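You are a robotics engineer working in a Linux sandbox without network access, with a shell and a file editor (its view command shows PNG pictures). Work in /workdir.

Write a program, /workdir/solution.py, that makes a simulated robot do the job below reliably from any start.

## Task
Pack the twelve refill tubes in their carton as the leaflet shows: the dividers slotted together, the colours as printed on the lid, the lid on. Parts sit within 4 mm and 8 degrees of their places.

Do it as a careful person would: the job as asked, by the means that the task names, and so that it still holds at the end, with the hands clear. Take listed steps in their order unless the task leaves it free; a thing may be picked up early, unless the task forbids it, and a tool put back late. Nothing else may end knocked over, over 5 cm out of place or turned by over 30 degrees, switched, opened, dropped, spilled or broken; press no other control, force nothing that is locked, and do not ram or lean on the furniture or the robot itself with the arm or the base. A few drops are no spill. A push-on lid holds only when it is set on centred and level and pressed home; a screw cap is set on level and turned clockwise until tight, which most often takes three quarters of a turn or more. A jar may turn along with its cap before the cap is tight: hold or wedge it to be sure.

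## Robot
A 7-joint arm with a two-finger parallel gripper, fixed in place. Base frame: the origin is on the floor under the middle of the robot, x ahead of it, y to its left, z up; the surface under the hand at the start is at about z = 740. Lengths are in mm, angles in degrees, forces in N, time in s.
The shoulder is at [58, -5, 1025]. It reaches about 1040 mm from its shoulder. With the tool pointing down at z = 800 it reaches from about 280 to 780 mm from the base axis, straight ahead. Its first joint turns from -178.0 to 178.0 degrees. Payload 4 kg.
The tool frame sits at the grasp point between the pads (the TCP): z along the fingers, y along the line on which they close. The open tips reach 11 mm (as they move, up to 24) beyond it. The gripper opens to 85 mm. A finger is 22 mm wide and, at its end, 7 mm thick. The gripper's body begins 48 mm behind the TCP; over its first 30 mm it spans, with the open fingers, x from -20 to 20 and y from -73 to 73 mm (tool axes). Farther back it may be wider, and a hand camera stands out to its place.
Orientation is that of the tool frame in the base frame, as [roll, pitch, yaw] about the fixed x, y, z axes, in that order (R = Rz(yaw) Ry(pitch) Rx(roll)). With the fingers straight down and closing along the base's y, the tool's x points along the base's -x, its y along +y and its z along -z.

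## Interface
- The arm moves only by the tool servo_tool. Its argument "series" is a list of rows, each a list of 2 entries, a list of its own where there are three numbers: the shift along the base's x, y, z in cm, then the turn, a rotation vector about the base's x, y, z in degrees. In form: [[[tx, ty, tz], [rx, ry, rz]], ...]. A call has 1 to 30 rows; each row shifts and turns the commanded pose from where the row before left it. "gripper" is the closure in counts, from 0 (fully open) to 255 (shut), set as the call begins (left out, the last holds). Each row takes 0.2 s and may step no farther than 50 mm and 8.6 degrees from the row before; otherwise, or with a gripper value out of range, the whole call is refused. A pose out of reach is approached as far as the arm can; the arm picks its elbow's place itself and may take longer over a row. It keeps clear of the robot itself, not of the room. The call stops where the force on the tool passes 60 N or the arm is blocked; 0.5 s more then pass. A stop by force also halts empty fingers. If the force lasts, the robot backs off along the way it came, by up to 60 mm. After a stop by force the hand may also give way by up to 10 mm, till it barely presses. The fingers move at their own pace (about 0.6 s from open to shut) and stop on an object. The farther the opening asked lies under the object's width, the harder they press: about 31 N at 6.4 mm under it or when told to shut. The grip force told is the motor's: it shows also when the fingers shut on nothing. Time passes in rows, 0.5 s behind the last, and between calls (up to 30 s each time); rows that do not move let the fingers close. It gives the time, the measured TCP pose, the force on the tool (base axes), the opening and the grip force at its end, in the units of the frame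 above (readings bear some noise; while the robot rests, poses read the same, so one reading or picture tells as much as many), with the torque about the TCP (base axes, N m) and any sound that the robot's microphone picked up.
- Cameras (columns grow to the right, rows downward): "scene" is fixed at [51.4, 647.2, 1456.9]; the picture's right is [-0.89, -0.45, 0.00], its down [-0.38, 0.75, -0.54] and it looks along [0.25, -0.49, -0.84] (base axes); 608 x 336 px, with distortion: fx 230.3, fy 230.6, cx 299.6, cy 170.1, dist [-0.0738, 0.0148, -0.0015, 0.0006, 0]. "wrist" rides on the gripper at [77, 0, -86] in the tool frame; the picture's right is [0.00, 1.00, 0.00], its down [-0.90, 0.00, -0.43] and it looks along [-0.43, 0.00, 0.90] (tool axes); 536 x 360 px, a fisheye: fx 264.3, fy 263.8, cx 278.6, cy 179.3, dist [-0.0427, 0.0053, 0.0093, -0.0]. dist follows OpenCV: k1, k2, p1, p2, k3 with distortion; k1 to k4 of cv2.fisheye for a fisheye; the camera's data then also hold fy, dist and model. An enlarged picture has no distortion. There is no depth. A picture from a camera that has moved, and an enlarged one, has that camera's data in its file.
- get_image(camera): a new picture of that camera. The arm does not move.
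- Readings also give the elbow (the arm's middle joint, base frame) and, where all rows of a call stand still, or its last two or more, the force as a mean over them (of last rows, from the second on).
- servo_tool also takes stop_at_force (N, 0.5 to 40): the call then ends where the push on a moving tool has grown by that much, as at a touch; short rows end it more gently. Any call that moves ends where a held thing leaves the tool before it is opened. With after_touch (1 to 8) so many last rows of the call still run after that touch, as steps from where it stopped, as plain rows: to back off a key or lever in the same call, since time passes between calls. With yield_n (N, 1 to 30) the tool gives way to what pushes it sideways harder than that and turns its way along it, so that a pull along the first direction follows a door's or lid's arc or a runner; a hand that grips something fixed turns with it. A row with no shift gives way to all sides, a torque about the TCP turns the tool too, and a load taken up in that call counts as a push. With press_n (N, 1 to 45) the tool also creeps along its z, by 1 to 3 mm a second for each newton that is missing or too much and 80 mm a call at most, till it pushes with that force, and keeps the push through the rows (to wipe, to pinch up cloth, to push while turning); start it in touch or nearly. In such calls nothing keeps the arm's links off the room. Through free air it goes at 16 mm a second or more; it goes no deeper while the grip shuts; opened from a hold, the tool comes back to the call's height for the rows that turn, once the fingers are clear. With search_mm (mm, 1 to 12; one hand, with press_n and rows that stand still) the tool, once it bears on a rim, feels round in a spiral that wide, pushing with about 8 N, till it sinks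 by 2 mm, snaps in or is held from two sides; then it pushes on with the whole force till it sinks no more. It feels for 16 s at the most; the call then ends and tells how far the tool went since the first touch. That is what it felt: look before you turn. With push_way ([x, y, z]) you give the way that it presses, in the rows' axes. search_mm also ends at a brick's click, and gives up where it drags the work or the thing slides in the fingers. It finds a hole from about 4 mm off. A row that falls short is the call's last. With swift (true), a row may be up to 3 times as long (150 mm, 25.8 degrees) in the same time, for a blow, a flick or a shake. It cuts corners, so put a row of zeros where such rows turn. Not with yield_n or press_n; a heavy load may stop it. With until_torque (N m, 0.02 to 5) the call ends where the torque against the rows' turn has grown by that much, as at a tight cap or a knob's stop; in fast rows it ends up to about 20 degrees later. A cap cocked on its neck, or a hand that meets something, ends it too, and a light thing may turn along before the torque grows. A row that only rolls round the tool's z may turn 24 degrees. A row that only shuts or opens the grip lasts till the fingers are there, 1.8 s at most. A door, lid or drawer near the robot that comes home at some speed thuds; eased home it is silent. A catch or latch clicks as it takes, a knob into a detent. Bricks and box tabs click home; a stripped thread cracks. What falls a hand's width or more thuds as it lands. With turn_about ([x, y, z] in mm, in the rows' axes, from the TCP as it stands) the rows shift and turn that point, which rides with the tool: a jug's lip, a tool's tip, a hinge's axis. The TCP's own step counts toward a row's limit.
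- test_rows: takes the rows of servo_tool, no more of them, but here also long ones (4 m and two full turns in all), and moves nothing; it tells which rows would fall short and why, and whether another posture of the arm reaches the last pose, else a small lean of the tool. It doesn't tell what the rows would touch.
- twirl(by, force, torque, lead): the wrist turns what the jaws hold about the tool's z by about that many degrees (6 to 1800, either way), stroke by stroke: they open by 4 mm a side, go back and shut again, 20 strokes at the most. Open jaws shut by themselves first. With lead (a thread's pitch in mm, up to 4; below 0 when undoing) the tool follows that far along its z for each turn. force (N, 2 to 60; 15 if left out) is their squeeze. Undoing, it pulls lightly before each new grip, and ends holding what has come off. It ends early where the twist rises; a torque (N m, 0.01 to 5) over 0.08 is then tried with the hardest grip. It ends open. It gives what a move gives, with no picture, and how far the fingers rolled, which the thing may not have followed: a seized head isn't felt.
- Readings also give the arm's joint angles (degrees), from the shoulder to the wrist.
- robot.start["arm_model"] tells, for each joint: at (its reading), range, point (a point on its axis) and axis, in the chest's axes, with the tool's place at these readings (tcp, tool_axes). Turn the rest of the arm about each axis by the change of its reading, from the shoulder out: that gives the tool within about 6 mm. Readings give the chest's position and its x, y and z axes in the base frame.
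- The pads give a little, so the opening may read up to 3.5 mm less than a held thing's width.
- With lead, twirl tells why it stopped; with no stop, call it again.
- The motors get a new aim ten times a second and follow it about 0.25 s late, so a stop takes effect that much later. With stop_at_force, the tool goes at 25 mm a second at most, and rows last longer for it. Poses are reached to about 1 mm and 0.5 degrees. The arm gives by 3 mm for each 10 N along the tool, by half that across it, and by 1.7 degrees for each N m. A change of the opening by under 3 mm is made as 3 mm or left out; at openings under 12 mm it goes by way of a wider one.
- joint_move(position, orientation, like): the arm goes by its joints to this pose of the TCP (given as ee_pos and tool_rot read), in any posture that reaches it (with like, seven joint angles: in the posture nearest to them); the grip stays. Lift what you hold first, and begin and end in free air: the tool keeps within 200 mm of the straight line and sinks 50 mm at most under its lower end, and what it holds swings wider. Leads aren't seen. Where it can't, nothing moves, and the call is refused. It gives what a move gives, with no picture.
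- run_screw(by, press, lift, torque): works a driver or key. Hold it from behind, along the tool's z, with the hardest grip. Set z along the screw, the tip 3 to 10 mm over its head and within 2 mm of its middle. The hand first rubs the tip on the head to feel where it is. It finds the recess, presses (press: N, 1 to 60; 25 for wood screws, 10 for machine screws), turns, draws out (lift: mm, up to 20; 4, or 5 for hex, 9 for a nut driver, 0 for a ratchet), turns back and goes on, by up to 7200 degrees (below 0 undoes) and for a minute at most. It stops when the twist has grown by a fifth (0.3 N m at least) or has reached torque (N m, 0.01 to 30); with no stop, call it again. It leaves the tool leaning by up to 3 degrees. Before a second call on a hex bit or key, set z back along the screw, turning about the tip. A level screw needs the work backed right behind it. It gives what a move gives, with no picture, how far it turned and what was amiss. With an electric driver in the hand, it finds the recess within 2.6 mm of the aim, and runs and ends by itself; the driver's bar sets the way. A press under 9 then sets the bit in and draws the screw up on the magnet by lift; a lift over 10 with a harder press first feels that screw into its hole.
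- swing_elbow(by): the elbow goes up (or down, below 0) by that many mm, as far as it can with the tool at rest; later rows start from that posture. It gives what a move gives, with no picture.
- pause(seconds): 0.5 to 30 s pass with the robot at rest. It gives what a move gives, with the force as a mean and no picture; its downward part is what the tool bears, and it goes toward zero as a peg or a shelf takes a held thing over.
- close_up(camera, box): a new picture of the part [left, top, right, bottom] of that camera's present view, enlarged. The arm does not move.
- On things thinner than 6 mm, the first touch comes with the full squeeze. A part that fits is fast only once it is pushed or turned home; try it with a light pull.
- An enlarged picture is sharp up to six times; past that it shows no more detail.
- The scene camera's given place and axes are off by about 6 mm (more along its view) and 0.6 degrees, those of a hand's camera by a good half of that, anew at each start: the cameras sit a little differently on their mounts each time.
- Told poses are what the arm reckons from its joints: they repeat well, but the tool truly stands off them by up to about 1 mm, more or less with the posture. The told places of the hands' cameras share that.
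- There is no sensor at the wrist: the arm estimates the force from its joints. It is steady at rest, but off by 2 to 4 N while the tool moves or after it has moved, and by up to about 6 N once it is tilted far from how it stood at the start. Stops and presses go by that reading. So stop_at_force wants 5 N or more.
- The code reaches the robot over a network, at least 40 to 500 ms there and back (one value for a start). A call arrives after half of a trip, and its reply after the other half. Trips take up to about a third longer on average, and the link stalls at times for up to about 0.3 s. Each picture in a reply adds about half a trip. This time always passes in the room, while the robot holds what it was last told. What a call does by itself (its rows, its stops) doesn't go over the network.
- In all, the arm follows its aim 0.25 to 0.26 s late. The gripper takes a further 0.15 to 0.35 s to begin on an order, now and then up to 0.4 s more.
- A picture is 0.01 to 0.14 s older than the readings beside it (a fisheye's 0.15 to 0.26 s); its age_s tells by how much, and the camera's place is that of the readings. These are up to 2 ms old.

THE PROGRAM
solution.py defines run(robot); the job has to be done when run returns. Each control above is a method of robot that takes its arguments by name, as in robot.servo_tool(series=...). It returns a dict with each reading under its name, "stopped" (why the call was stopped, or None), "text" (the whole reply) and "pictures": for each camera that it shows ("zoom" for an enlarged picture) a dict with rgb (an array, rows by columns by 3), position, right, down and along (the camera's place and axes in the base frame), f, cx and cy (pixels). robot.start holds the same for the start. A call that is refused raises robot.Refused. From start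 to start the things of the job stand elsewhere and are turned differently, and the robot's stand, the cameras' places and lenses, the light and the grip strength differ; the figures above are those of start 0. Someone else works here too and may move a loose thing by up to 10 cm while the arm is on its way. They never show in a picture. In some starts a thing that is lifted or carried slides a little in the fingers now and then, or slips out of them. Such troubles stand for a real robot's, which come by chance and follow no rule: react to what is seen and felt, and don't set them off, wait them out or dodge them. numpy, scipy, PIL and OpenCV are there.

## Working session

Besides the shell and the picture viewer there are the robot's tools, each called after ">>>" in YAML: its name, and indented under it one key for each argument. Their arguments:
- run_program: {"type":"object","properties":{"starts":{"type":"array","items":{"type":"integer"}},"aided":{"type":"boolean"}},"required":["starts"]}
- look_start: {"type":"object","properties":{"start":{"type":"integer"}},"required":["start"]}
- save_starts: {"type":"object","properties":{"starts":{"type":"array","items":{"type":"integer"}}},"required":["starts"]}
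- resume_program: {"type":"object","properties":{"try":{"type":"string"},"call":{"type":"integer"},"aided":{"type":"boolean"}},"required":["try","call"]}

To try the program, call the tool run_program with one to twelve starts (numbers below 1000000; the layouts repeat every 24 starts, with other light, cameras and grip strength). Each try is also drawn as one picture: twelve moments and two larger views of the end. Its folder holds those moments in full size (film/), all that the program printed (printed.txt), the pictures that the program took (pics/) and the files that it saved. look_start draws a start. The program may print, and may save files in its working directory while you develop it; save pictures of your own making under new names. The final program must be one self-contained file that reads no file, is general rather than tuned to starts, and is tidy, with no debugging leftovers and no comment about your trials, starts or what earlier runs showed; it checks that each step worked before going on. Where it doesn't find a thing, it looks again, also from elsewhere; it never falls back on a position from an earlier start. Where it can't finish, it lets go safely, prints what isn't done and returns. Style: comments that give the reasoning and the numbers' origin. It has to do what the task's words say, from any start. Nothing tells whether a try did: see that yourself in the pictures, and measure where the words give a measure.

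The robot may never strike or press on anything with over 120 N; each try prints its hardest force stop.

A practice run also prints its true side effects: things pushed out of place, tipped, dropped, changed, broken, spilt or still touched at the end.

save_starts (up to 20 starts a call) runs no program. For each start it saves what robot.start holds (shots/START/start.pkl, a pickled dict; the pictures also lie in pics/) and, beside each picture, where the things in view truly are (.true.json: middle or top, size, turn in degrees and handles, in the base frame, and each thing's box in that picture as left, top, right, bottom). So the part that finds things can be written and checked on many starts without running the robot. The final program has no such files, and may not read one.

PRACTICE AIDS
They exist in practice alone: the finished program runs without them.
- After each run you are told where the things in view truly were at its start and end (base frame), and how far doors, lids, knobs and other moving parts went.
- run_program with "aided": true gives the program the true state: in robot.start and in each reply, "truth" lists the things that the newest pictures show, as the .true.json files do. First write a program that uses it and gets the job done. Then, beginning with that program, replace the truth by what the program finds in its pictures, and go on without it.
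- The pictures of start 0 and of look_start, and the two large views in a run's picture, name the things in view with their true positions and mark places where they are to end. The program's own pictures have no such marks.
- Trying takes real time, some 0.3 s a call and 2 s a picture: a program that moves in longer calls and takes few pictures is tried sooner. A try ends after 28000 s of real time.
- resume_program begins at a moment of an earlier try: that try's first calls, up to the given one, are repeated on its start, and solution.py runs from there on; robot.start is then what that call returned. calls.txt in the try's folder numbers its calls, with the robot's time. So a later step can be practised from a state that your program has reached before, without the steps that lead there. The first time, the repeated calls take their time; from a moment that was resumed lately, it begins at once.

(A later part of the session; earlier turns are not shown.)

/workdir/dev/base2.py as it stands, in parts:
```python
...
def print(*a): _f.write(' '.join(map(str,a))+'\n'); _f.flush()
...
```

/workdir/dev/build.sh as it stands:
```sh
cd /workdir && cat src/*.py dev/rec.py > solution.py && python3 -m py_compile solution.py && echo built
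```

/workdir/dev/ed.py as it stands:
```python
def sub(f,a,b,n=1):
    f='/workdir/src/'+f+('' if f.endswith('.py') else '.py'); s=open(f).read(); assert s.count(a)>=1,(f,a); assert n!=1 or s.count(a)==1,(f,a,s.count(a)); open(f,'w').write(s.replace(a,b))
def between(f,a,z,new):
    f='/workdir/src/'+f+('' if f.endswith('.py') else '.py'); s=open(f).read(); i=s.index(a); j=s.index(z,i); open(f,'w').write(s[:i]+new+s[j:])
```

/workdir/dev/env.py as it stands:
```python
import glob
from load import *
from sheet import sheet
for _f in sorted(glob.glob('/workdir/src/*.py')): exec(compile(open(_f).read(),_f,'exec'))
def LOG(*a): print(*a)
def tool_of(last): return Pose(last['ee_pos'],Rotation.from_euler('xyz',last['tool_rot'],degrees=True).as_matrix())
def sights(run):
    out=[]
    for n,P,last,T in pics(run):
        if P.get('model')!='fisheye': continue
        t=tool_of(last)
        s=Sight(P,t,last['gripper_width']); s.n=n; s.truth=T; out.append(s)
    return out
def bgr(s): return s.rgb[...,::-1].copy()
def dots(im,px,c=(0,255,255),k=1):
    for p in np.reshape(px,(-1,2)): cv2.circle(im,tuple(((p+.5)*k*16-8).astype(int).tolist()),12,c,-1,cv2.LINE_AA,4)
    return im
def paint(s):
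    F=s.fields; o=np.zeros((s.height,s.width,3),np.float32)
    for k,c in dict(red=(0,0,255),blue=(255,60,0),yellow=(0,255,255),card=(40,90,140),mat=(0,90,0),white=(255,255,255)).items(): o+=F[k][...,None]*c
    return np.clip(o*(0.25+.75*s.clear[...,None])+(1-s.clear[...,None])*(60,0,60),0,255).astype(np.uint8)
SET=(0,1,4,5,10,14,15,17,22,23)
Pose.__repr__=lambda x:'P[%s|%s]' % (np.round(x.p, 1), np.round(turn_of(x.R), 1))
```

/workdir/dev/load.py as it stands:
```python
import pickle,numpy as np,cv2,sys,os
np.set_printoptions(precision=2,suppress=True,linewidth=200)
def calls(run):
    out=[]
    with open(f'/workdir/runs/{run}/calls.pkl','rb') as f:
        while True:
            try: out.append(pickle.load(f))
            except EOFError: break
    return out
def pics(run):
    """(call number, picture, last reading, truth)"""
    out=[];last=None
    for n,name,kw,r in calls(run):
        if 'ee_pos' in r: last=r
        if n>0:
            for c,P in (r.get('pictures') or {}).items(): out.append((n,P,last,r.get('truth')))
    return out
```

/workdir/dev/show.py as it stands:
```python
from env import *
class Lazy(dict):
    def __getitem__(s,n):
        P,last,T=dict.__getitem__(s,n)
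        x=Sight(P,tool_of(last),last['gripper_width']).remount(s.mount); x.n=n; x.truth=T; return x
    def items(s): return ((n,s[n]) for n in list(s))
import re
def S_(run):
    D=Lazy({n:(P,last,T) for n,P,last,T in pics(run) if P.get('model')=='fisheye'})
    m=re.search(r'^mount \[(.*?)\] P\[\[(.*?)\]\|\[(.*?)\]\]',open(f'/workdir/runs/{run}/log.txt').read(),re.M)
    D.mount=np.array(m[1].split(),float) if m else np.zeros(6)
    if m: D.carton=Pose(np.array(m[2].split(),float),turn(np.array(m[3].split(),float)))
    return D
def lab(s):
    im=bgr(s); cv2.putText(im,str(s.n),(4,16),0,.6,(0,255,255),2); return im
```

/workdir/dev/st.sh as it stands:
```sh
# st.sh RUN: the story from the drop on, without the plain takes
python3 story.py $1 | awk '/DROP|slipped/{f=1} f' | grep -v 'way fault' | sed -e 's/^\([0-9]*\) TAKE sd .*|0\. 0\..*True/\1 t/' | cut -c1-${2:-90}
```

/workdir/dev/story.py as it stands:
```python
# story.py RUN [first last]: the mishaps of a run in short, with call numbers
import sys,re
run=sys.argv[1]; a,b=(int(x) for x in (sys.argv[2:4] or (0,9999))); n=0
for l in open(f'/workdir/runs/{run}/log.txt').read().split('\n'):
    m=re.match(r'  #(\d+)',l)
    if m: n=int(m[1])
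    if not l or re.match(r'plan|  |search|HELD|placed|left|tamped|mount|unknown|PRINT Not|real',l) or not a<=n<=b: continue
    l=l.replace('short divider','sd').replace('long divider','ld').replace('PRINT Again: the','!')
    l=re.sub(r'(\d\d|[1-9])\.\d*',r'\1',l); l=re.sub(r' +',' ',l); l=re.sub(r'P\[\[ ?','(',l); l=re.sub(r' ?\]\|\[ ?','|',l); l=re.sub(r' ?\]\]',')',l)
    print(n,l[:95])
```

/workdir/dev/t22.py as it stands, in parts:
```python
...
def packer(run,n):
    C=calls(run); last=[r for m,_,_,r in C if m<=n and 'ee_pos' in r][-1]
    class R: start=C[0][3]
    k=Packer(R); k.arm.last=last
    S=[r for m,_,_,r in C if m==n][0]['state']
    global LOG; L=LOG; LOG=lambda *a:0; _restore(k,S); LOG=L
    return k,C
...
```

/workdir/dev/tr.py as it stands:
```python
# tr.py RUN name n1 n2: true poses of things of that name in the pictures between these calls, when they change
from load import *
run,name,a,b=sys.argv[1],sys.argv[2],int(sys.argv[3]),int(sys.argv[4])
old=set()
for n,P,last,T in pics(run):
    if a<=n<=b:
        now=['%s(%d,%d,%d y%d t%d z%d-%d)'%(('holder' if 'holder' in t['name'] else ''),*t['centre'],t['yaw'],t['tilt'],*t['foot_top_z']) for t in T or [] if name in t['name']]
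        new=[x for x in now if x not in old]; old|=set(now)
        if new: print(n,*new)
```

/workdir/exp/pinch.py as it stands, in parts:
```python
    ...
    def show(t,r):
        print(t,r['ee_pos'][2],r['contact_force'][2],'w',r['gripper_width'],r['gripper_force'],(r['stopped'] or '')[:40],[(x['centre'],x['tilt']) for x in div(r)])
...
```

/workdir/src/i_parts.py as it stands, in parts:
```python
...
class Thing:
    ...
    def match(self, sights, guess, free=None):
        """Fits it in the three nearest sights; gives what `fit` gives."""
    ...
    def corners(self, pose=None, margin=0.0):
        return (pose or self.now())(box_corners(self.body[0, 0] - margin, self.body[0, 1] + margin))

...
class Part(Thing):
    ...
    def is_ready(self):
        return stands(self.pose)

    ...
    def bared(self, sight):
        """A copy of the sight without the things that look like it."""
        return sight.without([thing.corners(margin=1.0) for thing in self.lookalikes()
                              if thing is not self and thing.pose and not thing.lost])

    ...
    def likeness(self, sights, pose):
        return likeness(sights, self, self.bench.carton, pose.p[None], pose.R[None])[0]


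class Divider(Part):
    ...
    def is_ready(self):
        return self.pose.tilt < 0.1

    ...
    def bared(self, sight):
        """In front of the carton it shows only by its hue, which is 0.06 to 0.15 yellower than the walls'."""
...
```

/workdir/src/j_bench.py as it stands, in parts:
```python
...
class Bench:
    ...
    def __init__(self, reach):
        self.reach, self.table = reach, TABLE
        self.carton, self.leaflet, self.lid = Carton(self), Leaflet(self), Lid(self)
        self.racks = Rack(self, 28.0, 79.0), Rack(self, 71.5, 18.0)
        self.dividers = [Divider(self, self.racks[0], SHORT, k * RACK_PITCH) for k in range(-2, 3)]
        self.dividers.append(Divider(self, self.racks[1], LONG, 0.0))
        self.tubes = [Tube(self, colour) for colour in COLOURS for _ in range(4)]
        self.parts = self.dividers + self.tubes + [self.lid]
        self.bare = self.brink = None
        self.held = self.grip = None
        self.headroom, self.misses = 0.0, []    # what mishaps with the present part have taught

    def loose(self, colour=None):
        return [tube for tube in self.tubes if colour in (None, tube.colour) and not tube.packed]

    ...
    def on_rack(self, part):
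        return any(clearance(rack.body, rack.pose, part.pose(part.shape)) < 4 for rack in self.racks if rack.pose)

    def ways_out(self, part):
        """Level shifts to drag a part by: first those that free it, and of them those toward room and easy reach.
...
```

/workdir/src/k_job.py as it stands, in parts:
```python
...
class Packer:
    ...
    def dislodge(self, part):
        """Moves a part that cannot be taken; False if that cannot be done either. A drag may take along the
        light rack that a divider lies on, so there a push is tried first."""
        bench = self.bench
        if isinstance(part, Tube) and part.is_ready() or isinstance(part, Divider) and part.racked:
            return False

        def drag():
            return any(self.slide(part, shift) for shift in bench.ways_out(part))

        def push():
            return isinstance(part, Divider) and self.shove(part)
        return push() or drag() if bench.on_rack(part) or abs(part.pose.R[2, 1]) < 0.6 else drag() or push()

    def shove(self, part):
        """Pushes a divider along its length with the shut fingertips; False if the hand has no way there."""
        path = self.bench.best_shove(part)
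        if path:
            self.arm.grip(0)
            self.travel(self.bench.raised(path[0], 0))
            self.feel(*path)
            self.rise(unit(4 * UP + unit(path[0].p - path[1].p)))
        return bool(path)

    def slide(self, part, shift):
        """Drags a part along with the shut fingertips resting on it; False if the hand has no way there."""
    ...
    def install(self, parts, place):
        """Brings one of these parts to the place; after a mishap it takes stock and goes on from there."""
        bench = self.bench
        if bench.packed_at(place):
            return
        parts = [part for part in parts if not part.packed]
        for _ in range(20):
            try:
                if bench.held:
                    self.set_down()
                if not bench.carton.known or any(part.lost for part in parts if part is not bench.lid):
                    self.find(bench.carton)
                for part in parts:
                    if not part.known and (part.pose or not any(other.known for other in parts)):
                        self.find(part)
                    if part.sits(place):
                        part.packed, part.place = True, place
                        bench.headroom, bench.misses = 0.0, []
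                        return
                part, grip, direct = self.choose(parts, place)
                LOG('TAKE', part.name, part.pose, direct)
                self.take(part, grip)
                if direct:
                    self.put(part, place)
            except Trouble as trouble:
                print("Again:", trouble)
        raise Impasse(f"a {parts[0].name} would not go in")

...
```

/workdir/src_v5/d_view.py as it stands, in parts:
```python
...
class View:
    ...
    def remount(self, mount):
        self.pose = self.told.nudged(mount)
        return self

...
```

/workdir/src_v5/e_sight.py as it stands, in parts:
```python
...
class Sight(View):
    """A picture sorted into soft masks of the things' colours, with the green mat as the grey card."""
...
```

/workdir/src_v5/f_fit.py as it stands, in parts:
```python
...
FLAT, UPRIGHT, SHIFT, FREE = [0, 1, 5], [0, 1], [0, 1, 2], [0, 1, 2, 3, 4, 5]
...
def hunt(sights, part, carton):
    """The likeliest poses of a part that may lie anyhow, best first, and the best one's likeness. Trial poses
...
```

```bash
cd /workdir/dev; cat ends.py | head -20; sh st.sh 044_start48 | cut -c1-160 | tail -14; echo; sh st.sh 044_start55 | cut -c1-150 | head -50
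```

```text
# ends.py RUN:CALL ...: the wrist pictures at or just before these calls
from show import *
ims=[]
for a in sys.argv[1:]:
    r,ns=a.split(':'); D=S_(r)
    for n in ns.split(','): ims.append(lab(D[max(m for m in D if m<=int(n))]))
sheet(ims,cols=3 if len(ims)!=4 else 2)
210 hunt sd (381 589 795|21 11 41) 0.35
216 hunt sd (462 499 806|-54 -8 44) 0.25
218 hunt sd (366 605 799|11 -16 -140) 0.26
224 hunt sd (419 474 816|11 -9 -45) 0.29
226 hunt sd (370 542 787|-24 3 -50) 0.26
233 hunt sd (465 435 814|37 6 -52) 0.25
235 hunt sd (367 607 800|-14 -7 38) 0.26
241 hunt sd (469 503 795|19 -68 -115) 0.24
243 hunt sd (562 348 790|89 -16 -1) 0.23
245 hunt sd (339 561 772|36 -22 -70) 0.19
247 hunt sd (339 560 770|41 -25 -70) 0.20
249 hunt sd (338 560 769|46 -29 -71) 0.17
249 PRINT Stopped: the sd was not found
251 PRINT 3 lines; ['Stopped: the sd was not found']

75 DROP sd
77 ! sd slipped out of the fingers
85 hunt sd (369 458 766|33 88 69) 0.64
91 hunt sd (332 440 766|66 -66 -29) 0.67
91 fallen (332 442 765|66 -68 -29) [51 42 30 18] [69 72 33 22] 0.95
91 SLIDE sd [-23 66 0. ] [-23 66 0. ] (350 450 797|163 75 0.) (array([0., 0., 0.]), 49)
101 ! sd could not be taken where it lay
109 hunt sd (363 471 766|30 87 75) 0.61
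115 hunt sd (363 470 767|29 85 74) 0.63
115 fallen (328 452 766|67 -66 -29) [57 33 27 21] [68 72 33 22] 0.93
115 SLIDE sd [-23 66 0. ] [-23 66 0. ] (346 461 796|163 75 0.) (array([0., 0., 0.]), 49)
123 ! sd could not be taken where it lay
131 hunt sd (361 481 764|35 90 73) 0.63
137 hunt sd (360 483 766|28 88 75) 0.64
137 fallen (360 480 767|31 89 70) [46 57 12 28] [72 67 22 33] 0.95
137 SLIDE sd [-23 66 0. ] [-23 66 0. ] (342 472 796|163 75 0.) (array([0., 0., 0.]), 49)
145 ! sd could not be taken where it lay
153 hunt sd (322 470 762|72 -65 -26) 0.64
159 hunt sd (323 470 764|69 -65 -28) 0.67
159 fallen (321 471 765|66 -66 -29) [54 43 30 15] [69 72 33 22] 0.94
159 SLIDE sd [-23 66 0. ] [-23 66 0. ] (339 480 796|163 75 0.) (array([0., 0., 0.]), 49)
167 ! sd could not be taken where it lay
176 hunt sd (320 478 768|64 -63 -31) 0.61
182 hunt sd (321 476 764|69 -65 -29) 0.65
182 fallen (320 478 765|68 -66 -28) [63 38 31 13] [69 72 33 22] 0.91
182 SLIDE sd [-2 29 0. ] [-2 29 0. ] (338 487 796|163 75 0.) (array([0., 0., 0.]), 49)
189 ! sd could not be taken where it lay
197 hunt sd (321 477 766|66 -64 -26) 0.61
203 hunt sd (356 497 763|32 92 70) 0.66
203 fallen (357 495 765|35 94 67) [58 56 15 21] [72 69 22 33] 0.96
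203 SLIDE sd [ 53 -45 0. ] [ 53 -45 0. ] (338 487 797|84 159 0.) (array([0., 0., 0.]), 124
211 ! sd could not be taken where it lay
219 hunt sd (408 449 769|28 89 76) 0.58
225 hunt sd (374 431 764|67 -63 -31) 0.68
225 fallen (409 449 765|32 92 68) [53 60 13 30] [72 68 23 33] 0.93
225 SLIDE sd [-23 66 0. ] [-23 66 0. ] (391 441 796|163 75 0.) (array([0., 0., 0.]), 49)
235 ! sd could not be taken where it lay
243 hunt sd (372 440 768|64 -60 -32) 0.60
249 hunt sd (373 442 768|60 -62 -32) 0.71
249 fallen (408 459 765|32 95 67) [48 56 20 27] [72 68 23 33] 0.95
249 SLIDE sd [-23 66 0. ] [-23 66 0. ] (390 451 798|163 75 0.) (array([0., 0., 0.]), 49)
258 ! sd could not be taken where it lay
266 hunt sd (369 452 767|60 -59 -33) 0.61
272 hunt sd (370 450 764|69 -64 -26) 0.70
272 fallen (369 452 767|61 -62 -31) [59 54 25 16] [68 72 33 22] 0.92
272 SLIDE sd [-2 29 0. ] [-2 29 0. ] (387 461 797|163 75 0.) (array([0., 0., 0.]), 49)
279 ! sd could not be taken where it lay
288 hunt sd (404 471 769|26 89 76) 0.64
294 hunt sd (371 449 766|68 -62 -26) 0.67
294 fallen (369 452 766|62 -63 -30) [56 43 31 17] [68 72 33 22] 0.94
```

```bash
cd /workdir/dev; sh st.sh 044_start48 | cut -c1-160 | head -8; grep -n "DROP" ../runs/044_start48/log.txt; python3 ends.py 044_start48:80,84,86 044_start55:85,91,115 >/dev/null; python3 tr.py 044_start55 'short div' 80 120 | tail -12 | cut -c1-200
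```

```text
62 DROP sd
64 ! sd slipped out of the fingers
72 hunt sd (460 494 837|-2 7 43) 0.25
76 hunt sd (467 567 839|2 11 132) 0.32
83 hunt sd (459 433 818|43 11 -60) 0.25
85 hunt sd (469 504 841|-13 -7 -136) 0.26
91 hunt sd (469 504 837|-4 9 41) 0.28
93 hunt sd (489 464 793|63 109 103) 0.27
115:DROP short divider
81 (33,580,770 y30 t0 z750-790) (49,552,770 y30 t0 z750-790) (65,524,770 y30 t0 z750-790) (350,451,766 y113 t86 z743-789) (385,423,763 y34 t0 z743-783)
103 (347,461,766 y114 t86 z743-788) (383,433,763 y34 t0 z743-783)
```

View /workdir/tmp/a.png

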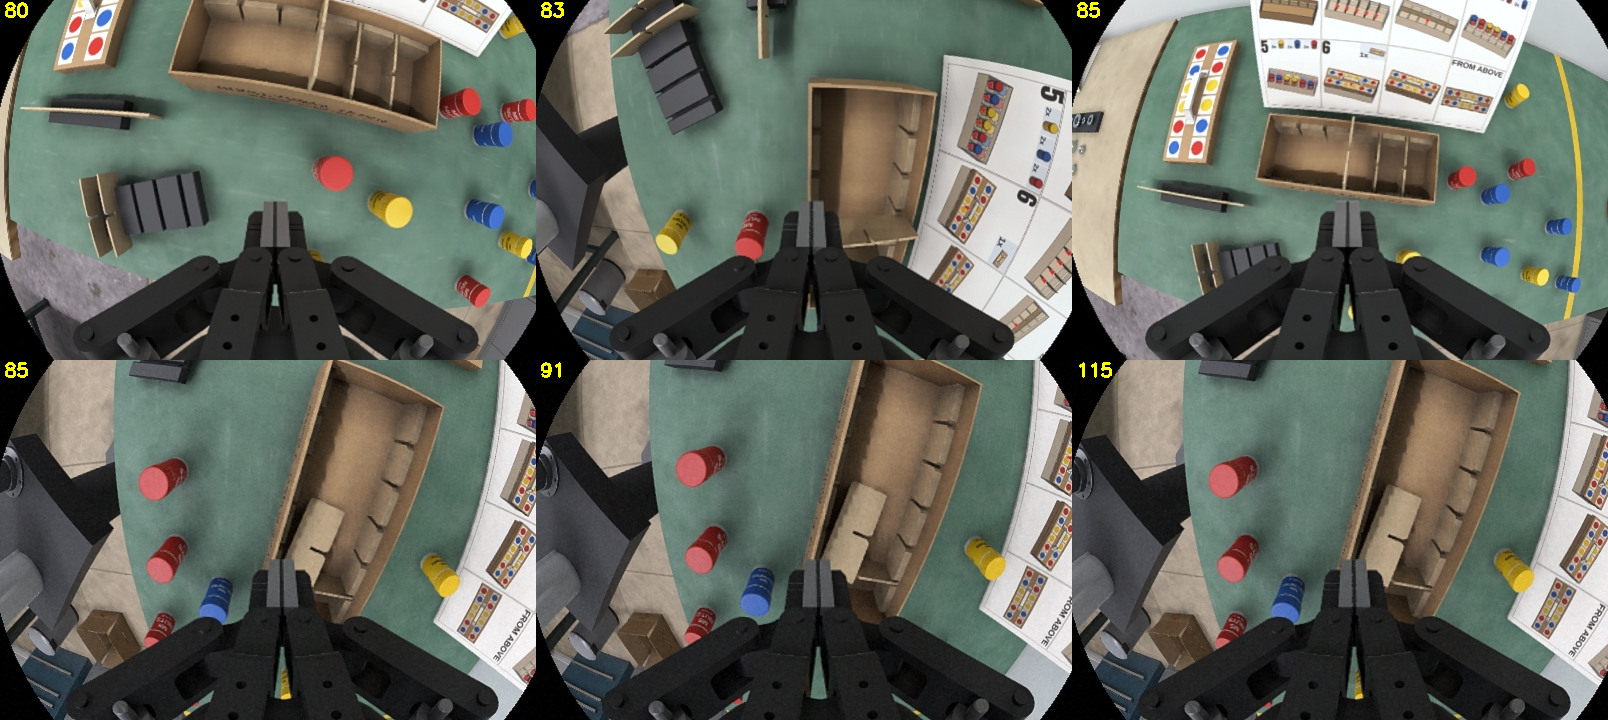

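```bash
cd /workdir/dev; sh st.sh 044_start55 | cut -c1-130 | grep -v hunt | tail -22; python3 tr.py 044_start55 'short div' 290 505 | tail -12 | cut -c1-200;  python3 tr.py 044_start55 'tube carton' 290 505 | tail -12 | cut -c1-100; timeout 300 python3 t62.py 044_start55:92
```

```text
361 SLIDE sd [-2 29 0. ] [-2 29 0. ] (387 461 798|163 75 0.) (array([0., 0., 0.]), 49)
369 ! sd could not be taken where it lay
383 fallen (406 471 765|32 94 68) [53 60 10 30] [72 68 22 33] 0.94
383 SLIDE sd [-2 29 0. ] [-2 29 0. ] (388 462 797|163 75 0.) (array([0., 0., 0.]), 49)
390 ! sd could not be taken where it lay
405 fallen (370 453 766|64 -62 -30) [59 50 31 16] [68 72 33 22] 0.95
405 SLIDE sd [-2 29 0. ] [-2 29 0. ] (387 462 796|163 75 0.) (array([0., 0., 0.]), 49)
413 ! sd could not be taken where it lay
427 fallen (406 471 763|34 96 66) [53 62 15 26] [72 68 23 33] 0.96
427 SLIDE sd [-2 29 0. ] [-2 29 0. ] (387 463 798|163 75 0.) (array([0., 0., 0.]), 49)
435 ! sd could not be taken where it lay
449 fallen (406 472 764|33 95 67) [54 56 12 26] [72 68 23 33] 0.95
449 SLIDE sd [-2 29 0. ] [-2 29 0. ] (388 463 797|163 75 0.) (array([0., 0., 0.]), 49)
457 ! sd could not be taken where it lay
471 fallen (406 472 764|33 95 68) [50 60 17 28] [72 69 23 33] 0.93
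471 SLIDE sd [-2 29 0. ] [-2 29 0. ] (388 464 797|163 75 0.) (array([0., 0., 0.]), 49)
479 ! sd could not be taken where it lay
493 fallen (370 455 766|61 -61 -31) [59 56 23 14] [68 72 33 22] 0.92
493 SLIDE sd [-2 29 0. ] [-2 29 0. ] (388 464 797|163 75 0.) (array([0., 0., 0.]), 49)
503 ! sd could not be taken where it lay
503 PRINT Stopped: a sd would not go in
505 PRINT 22 lines; ['Stopped: a sd would not go in']
290 (33,580,770 y30 t0 z750-790) (49,552,770 y30 t0 z750-790) (65,524,770 y30 t0 z750-790) (388,461,765 y117 t90 z743-787) (423,431,763 y34 t0 z743-783)
306 (388,462,765 y117 t90 z743-787)
371 (388,463,765 y117 t90 z743-787)
392 (388,463,765 y118 t90 z743-786)
437 (388,464,765 y118 t90 z743-786)
459 (388,464,765 y117 t90 z743-786) (424,431,763 y34 t0 z743-783)
481 (388,464,764 y117 t90 z743-786)
290 (372,504,775 y-56 t0 z740-810)
306 (373,504,775 y-56 t0 z740-810)
327 (373,503,775 y-56 t0 z740-810)
044_start55 92 short divider P[[368.5 458.8 769.4]|[31.2 88.1 70. ]] normal z 0.89 on rack False 938
  frees False 1.3s
  shove (array([382., 396., 813.]), array([337., 503., 813.]), array([ 0.,  0., -1.])) 6.1s
  drag [-23.  66.   0.] [350. 450. 797.] [ 0.  0. -1.] True 8.0s
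```

```bash
cd /workdir/dev; awk '/#38[4-9] |#390 |#9[2-9] |#10[01] /' ../runs/044_start55/log.txt | cut -c1-120
```

```text
  #92 servo 1 grip=255 t170 296.8 449.6 925.7 | -179 0 137 F 0 0 0 w 0.00 g23 q 44 36 -30 83 19 65 58 
  #93 servo 14  t173 350.3 451.2 852.3 | -179 0 49 F 0 0 0 w 0.00 g22 q 53 41 -5 83 4 55 -10 
  #94 servo 2  t174 350.3 449.5 852.7 | 179 0 49 F 0 0 1 w 0.00 g22 q 54 41 -5 83 4 55 -11 
  #95 servo 15 stop=8 t178 350.6 450.9 797.7 | 179 0 49 F 0 0 0 w 0.00 g22 q 54 46 -4 85 4 48 -11 
  #96 servo 5 pres=7 push=[0, 0, -1] t180 350.7 451.7 792.8 | 179 0 49 F 0 0 6 w 0.00 g22 q 54 46 -4 85 5 47 -11 
  #97 servo 19 pres=7 push=[0, 0, -1] t184 328.7 515.5 766.4 | 179 0 49 F 0 -3 7 w 0.00 g18 q 60 53 -4 75 4 50 -16 
  #98 servo 2 pres=7 push=[0, 0, -1] t185 327.9 517.6 766.2 | 179 0 49 F 1 -1 7 w 0.00 g17 q 60 53 -4 75 4 50 -16 
  #99 servo 2 pres=7 push=[0, 0, -1] t186 327.8 517.6 766.2 | -180 0 49 F 1 0 6 w 0.00 g17 q 60 53 -4 75 4 50 -16 
  #100 servo 2 pres=7 push=[0, 0, -1] t187 327.6 517.6 766.2 | 180 0 49 F 2 0 6 w 0.00 g17 q 60 53 -4 75 4 50 -16 
  #101 servo 9  t190 325.1 516.6 850.1 | -179 0 49 F 0 0 0 w 0.00 g22 q 60 47 -5 72 4 61 -16 
  #384 servo 1 grip=255 t915 333.1 464.7 924.5 | -179 0 134 F 0 1 0 w 0.00 g22 q 38 43 -40 76 27 70 54 
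  #385 servo 14  t918 387.6 462.7 852.0 | -179 0 49 F 0 0 0 w 0.00 g22 q 45 46 -16 75 13 60 -14 
  #386 servo 2  t919 388.5 462.2 852.5 | 179 0 49 F 0 0 0 w 0.00 g22 q 45 46 -16 75 13 60 -14 
  #387 servo 15 stop=8 t923 388.6 462.3 797.9 | 179 0 49 F 0 0 0 w 0.00 g22 q 46 50 -15 78 14 53 -15 
  #388 servo 5 pres=7 push=[0, 0, -1] t925 389.0 462.6 792.1 | 179 0 49 F 0 0 5 w 0.00 g22 q 46 51 -15 78 15 52 -15 
  #389 servo 9 pres=7 push=[0, 0, -1] t927 385.9 492.3 780.8 | 179 0 49 F 0 0 2 w 0.00 g22 q 49 54 -14 72 14 54 -17 
  #390 servo 8  t930 385.9 492.0 851.4 | 179 0 49 F 0 1 0 w 0.00 g22 q 48 49 -15 69 13 63 -15 
```

```bash
cd /workdir/dev; python3 - <<'EOF'
from ed import *
between('k_job', '''        """Moves a part that cannot be taken; False if''', '''    def shove(self, part):''', '''        """Moves a part that cannot be taken; False if that cannot be done either. A drag slips on a sloping
        divider and takes along the light rack under one, so there a push is tried first. What did not shift it
        the last time comes last."""
        bench, centre = self.bench, part.corners().mean(0)
        if isinstance(part, Tube) and part.is_ready() or isinstance(part, Divider) and part.racked:
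            return False

        def drag():
            return any(self.slide(part, shift) for shift in bench.ways_out(part))

        def push():
            return isinstance(part, Divider) and self.shove(part)

        sloping = abs(part.pose.R[2, 1]) < 0.95 or bench.on_rack(part)
        in_vain = sum(np.linalg.norm(centre - earlier) < 8 for earlier in bench.stuck)
        bench.stuck.append(centre)
        return push() or drag() if (sloping + in_vain) % 2 else drag() or push()

''')
sub('j_bench', "self.headroom, self.misses = 0.0, []    # what mishaps with the present part have taught", "self.forget_mishaps()")
sub('j_bench', '''    def loose(self, colour=None):''', '''    def forget_mishaps(self):
        """They tell of the present part only: room to add over the carton, grips that failed, places where it stuck."""
        self.headroom, self.misses, self.stuck = 0.0, [], []

    def loose(self, colour=None):''')
sub('k_job', "bench.headroom, bench.misses = 0.0, []", "bench.forget_mishaps()")
EOF
sh build.sh; grep -n "#6[3-9] \|#7[0-9] \|hunt\|fit " ../runs/044_start48/log.txt | sed -n 1,400p | awk -F: '$1>115' | head -30 | cut -c1-120; grep -n "def hunt" -A48 ../src/f_fit.py; python3 tr.py 044_start48 'short div' 64 80 | tail -3 | cut -c1-250
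```

```text
built
116:  #63 servo 2 grip=229 t136 468.0 500.2 880.3 | 179 0 43 F -1 1 1 w 7.9 g0 q 46 55 -11 49 9 76 -12 
117:  #64 servo 1 grip=255 t137 468.0 500.2 880.4 | 179 0 43 F -1 1 1 w 0.00 g27 q 46 55 -11 49 9 76 -12 
119:  #65 servo 8  t140 482.6 405.3 1060.2 | -179 -35 43 F 0 0 0 w 0.00 g28 q 32 16 -14 95 8 33 -6 
120:  #66 get_image wrist
122:  fit carton [1.3  0.83 0.  ] [ 0.    0.   -1.64] [42 27 22 24] [43 27 22 24] True
123:  #67 servo 17  t146 480.6 444.2 925.6 | -180 0 -29 F -2 0 1 w 0.00 g28 q 47 46 3 57 -2 75 -74 
124:  #68 get_image wrist
125:  #69 servo 16  t150 375.5 387.9 926.3 | 179 -20 50 F 0 0 0 w 0.00 g27 q 38 22 -17 108 14 30 -13 
126:  #70 get_image wrist
127:  #71 servo 16  t154 411.2 500.9 924.6 | -179 0 130 F -1 0 0 w 0.00 g28 q 40 51 -35 56 27 79 60 
128:  #72 get_image wrist
129:  fit short divider [ 0.03 -5.37  0.  ] [ 0.    0.   -0.21] [ 2 12  0  0] [28 28 10 10] False
130:hunt short divider P[[460.1 494.1 837.6]|[-2.8  7.9 43.4]] 0.25
131:  fit short divider [ 0.05 -4.07  0.  ] [ 0.   0.  -0.7] [14 10] [42 42] False
132:  fit short divider [-0.17  6.46  0.  ] [0.   0.   1.45] [9 5] [42 33] False
133:  fit short divider [0.05 1.24 0.  ] [ 0.    0.   -5.27] [7 1] [34 28] False
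134:  #73 servo 19  t162 483.0 406.1 1061.2 | -179 -35 43 F 0 0 1 w 0.00 g27 q 27 17 -21 95 12 33 -10 
135:  #74 get_image wrist
136:  #75 servo 6  t164 371.4 495.4 1059.4 | 179 -34 57 F 1 -1 1 w 0.00 g27 q 39 18 -24 94 16 35 -13 
137:  #76 get_image wrist
138:  fit short divider [0. 0. 0.] [0. 0. 0.] [0 0 0 0] [0 0 0 0] False
139:hunt short divider P[[467.9 567.7 839.2]|[  2.2  11.9 132.7]] 0.32
140:  #77 servo 18  t170 453.6 469.5 924.8 | 179 0 -25 F -1 0 1 w 0.00 g27 q 48 47 -2 56 2 76 -77 
141:  #78 get_image wrist
142:  #79 servo 16  t174 351.7 405.8 925.8 | -179 -19 54 F 0 0 0 w 0.00 g28 q 36 23 -23 107 18 32 -16 
147:  fit short divider [0.75 2.45 0.  ] [ 0.    0.   -0.64] [28 28  5 10] [28 28 10 10] True
148:  fit short divider [0.17 2.58 0.  ] [ 0.    0.   -0.31] [28 15  5  5] [28 15 10  5] True
149:  fit long divider [-0.07 -0.01  0.  ] [ 0.    0.   -0.02] [40 57  5 10] [40 57  5 10] True
150:hunt short divider P[[459.2 433.9 818.7]|[ 43.5  11.3 -60.8]] 0.25
151:  fit short divider [0.01 0.95 0.  ] [0.   0.   0.99] [3 8] [28 28] False
161:def hunt(sights, part, carton):
162-    """The likeliest poses of a part that may lie anyhow, best first, and the best one's likeness. Trial poses
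163-    are strewn on the part's colour and bred."""
164-    random, table = np.random.default_rng(0), carton.pose.p[2]
165-    middle, half = part.body[0].mean(0), np.ptp(part.body[0], axis=0) / 2
166-
167-    def score(centres, axes):
168-        return likeness(sights, part, carton, centres - axes @ middle, axes)
169-
170-    def jolted(axes, by):
171-        return Rotation.from_rotvec(np.radians(by)).as_matrix() @ axes
172-
173-    seeds, count = [], 8000
174-    for sight in sights:
175-        pixels = np.argwhere(sight.fields[part.colour] * sight.clear > 0.6)[:, ::-1]
176-        pixels = pixels[np.linalg.norm((sight.on_level(pixels, table + 25) - part.pose.p)[:, :2], axis=1) < part.strays_by]
177-        if len(pixels):
178-            axes = jolted(random.choice(part.postures, count), random.uniform(0, 360, (count, 1)) * UP)
179-            axes = jolted(axes, random.normal(0, 20, (count, 3)) * random.integers(0, 2, (count, 1)))
180-            heights = table + np.abs(axes[:, 2]) @ half + random.uniform(-35, CARTON[2], count).clip(0)
181-            seeds.append((sight.on_level(random.choice(pixels, count), heights), axes))
182-    if not seeds:
183-        return [], 0.0
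184-    centres, axes = map(np.vstack, zip(*seeds))
185-    # Each of the best climbs on its own, so that a good start is not crowded out by a lucky one.
186-    best = np.argsort(-score(centres, axes))[:120]
187-    centres, axes = centres[best], axes[best]
188-    for size in np.geomspace(6, 0.4, 28):
189-        jolts = random.normal(0, size, (len(centres), 24, 6)) * (np.arange(24) > 0)[:, None]
190-        centres = (centres[:, None] + jolts[..., :3]).reshape(-1, 3)
191-        axes = jolted(np.repeat(axes, 24, 0), 1.5 * jolts[..., 3:].reshape(-1, 3))
192-        scores = score(centres, axes).reshape(-1, 24)
193-        keep = np.argsort(-scores.max(1))[:max(8, int(0.9 * len(scores)))]
194-        best = 24 * keep + scores.argmax(1)[keep]
195-        centres, axes = centres[best], axes[best]
196-    return [Pose(centre - R @ middle, R) for centre, R in zip(centres, axes)], float(scores.max())
197-
66 (146,512,770 y64 t0 z750-790) (175,498,770 y63 t0 z750-790) (468,502,815 y43 t7 z789-841) (498,469,763 y43 t0 z743-783) (528,437,763 y44 t0 z743-783)
```

```bash
cd /workdir/dev; cat > t63.py <<'EOF'
from t22 import *
import show, t22, env
def try_(run,n,ms,name='short div'):
    k,C=packer(run,n); D=show.S_(run); b=k.bench
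    def mk(m):
        P,last,T=dict.__getitem__(D,m); s=Sight(P,tool_of(last),last['gripper_width']).remount(k.mount); s.truth=T; return s
    part=[p for p in b.parts if p.lost and name in p.name][0]
    S=[part.bared(mk(m)) for m in ms]
    L=env.LOG; env.LOG=lambda *a:0
    G,sc=hunt(S,part,b.carton)
    print(run,ms,'score %.2f'%sc)
    for g in G:
        p,a,v=part.match(S,g,FREE); print('   ',p(part.body[0].mean(0)).round(),round(p.tilt),round(p.yaw),a,v,'%.2f %.2f %.2f'%(a.sum()/max(v.sum(),1),part.likeness(S,g),part.likeness(S,p)))
    env.LOG=L
if __name__=='__main__':
    try_('044_start48',67,[68,70,72]); try_('044_start48',67,[78,80,82]) if 0 else 0
    D=show.S_('044_start48'); print(sorted(D)[15:45])
EOF
python3 t63.py 2>&1 | cut -c1-150
```

```text
044_start48 [68, 70, 72] score 0.25
    [457. 492. 817.] 7 44 [36 32  0  6] [43 64 17 22] 0.51 0.25 0.22
    [466. 500. 816.] 7 44 [40 31  8  5] [45 65 14 14] 0.61 0.25 0.23
    [478. 511. 814.] 7 -137 [34 25  0  5] [41 61  0 15] 0.55 0.24 0.22
    [457. 492. 817.] 7 -136 [37 33  5  1] [44 64 22 17] 0.52 0.24 0.22
    [478. 511. 814.] 7 -137 [34 24  0  5] [41 61  0 15] 0.54 0.24 0.22
    [461. 493. 814.] 16 -125 [12 25  4  7] [42 68 22 23] 0.31 0.23 0.17
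    [452. 487. 818.] 7 -136 [37 30  4  0] [42 62 23 22] 0.48 0.23 0.21
    [470. 579. 770.] 39 -45 [30 22  9  2] [59 24  9  4] 0.66 0.23 0.09
[40, 43, 47, 50, 53, 56, 59, 66, 68, 70, 72, 74, 76, 78, 80, 83, 85, 87, 89, 91, 93, 95, 97, 99, 101, 103, 105, 107, 109, 112]
```

```bash
cd /workdir; sh dev/build.sh; cat dev/final.py | head -40; cat dev/st.sh
```

```text
built
from env import *
import re
for run in sys.argv[1:]:
    best={}
    C=calls(run); carton=None; T=[]
    for n,_,_,r in C:
        t=r.get('truth') or []
        k=[x for x in t if 'refill tube' in x['name'] and abs(x['centre'][2]-773)<1.5]
        if len(k)>=len(T) and any(x['name']=='tube carton' for x in t): T=k; carton=[x for x in t if x['name']=='tube carton'][0]
    if not carton: print(run,'no truth'); continue
    P=Pose.flat(*carton['centre'],carton['yaw']); o=[]
    L=np.array([P.local(x['centre'])[:2] for x in T]).reshape(-1,2)
    for x,l in zip(T,L):
        u=(np.round(l[0]/44-.5)+.5)*44; v=np.sign(l[1])*22.25
        o.append((v,u,x['name'][0],*(l-(u,v))))
    o.sort()
    print(run,len(o),' '.join(f"{c}({a:.0f},{b:.0f})" for v,u,c,a,b in o),'max %.1f'%max([np.hypot(a,b) for *_,a,b in o] or [0]))
# st.sh RUN: the story from the drop on, without the plain takes
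python3 story.py $1 | awk '/DROP|slipped/{f=1} f' | grep -v 'way fault' | sed -e 's/^\([0-9]*\) TAKE sd .*|0\. 0\..*True/\1 t/' | cut -c1-${2:-90}
```

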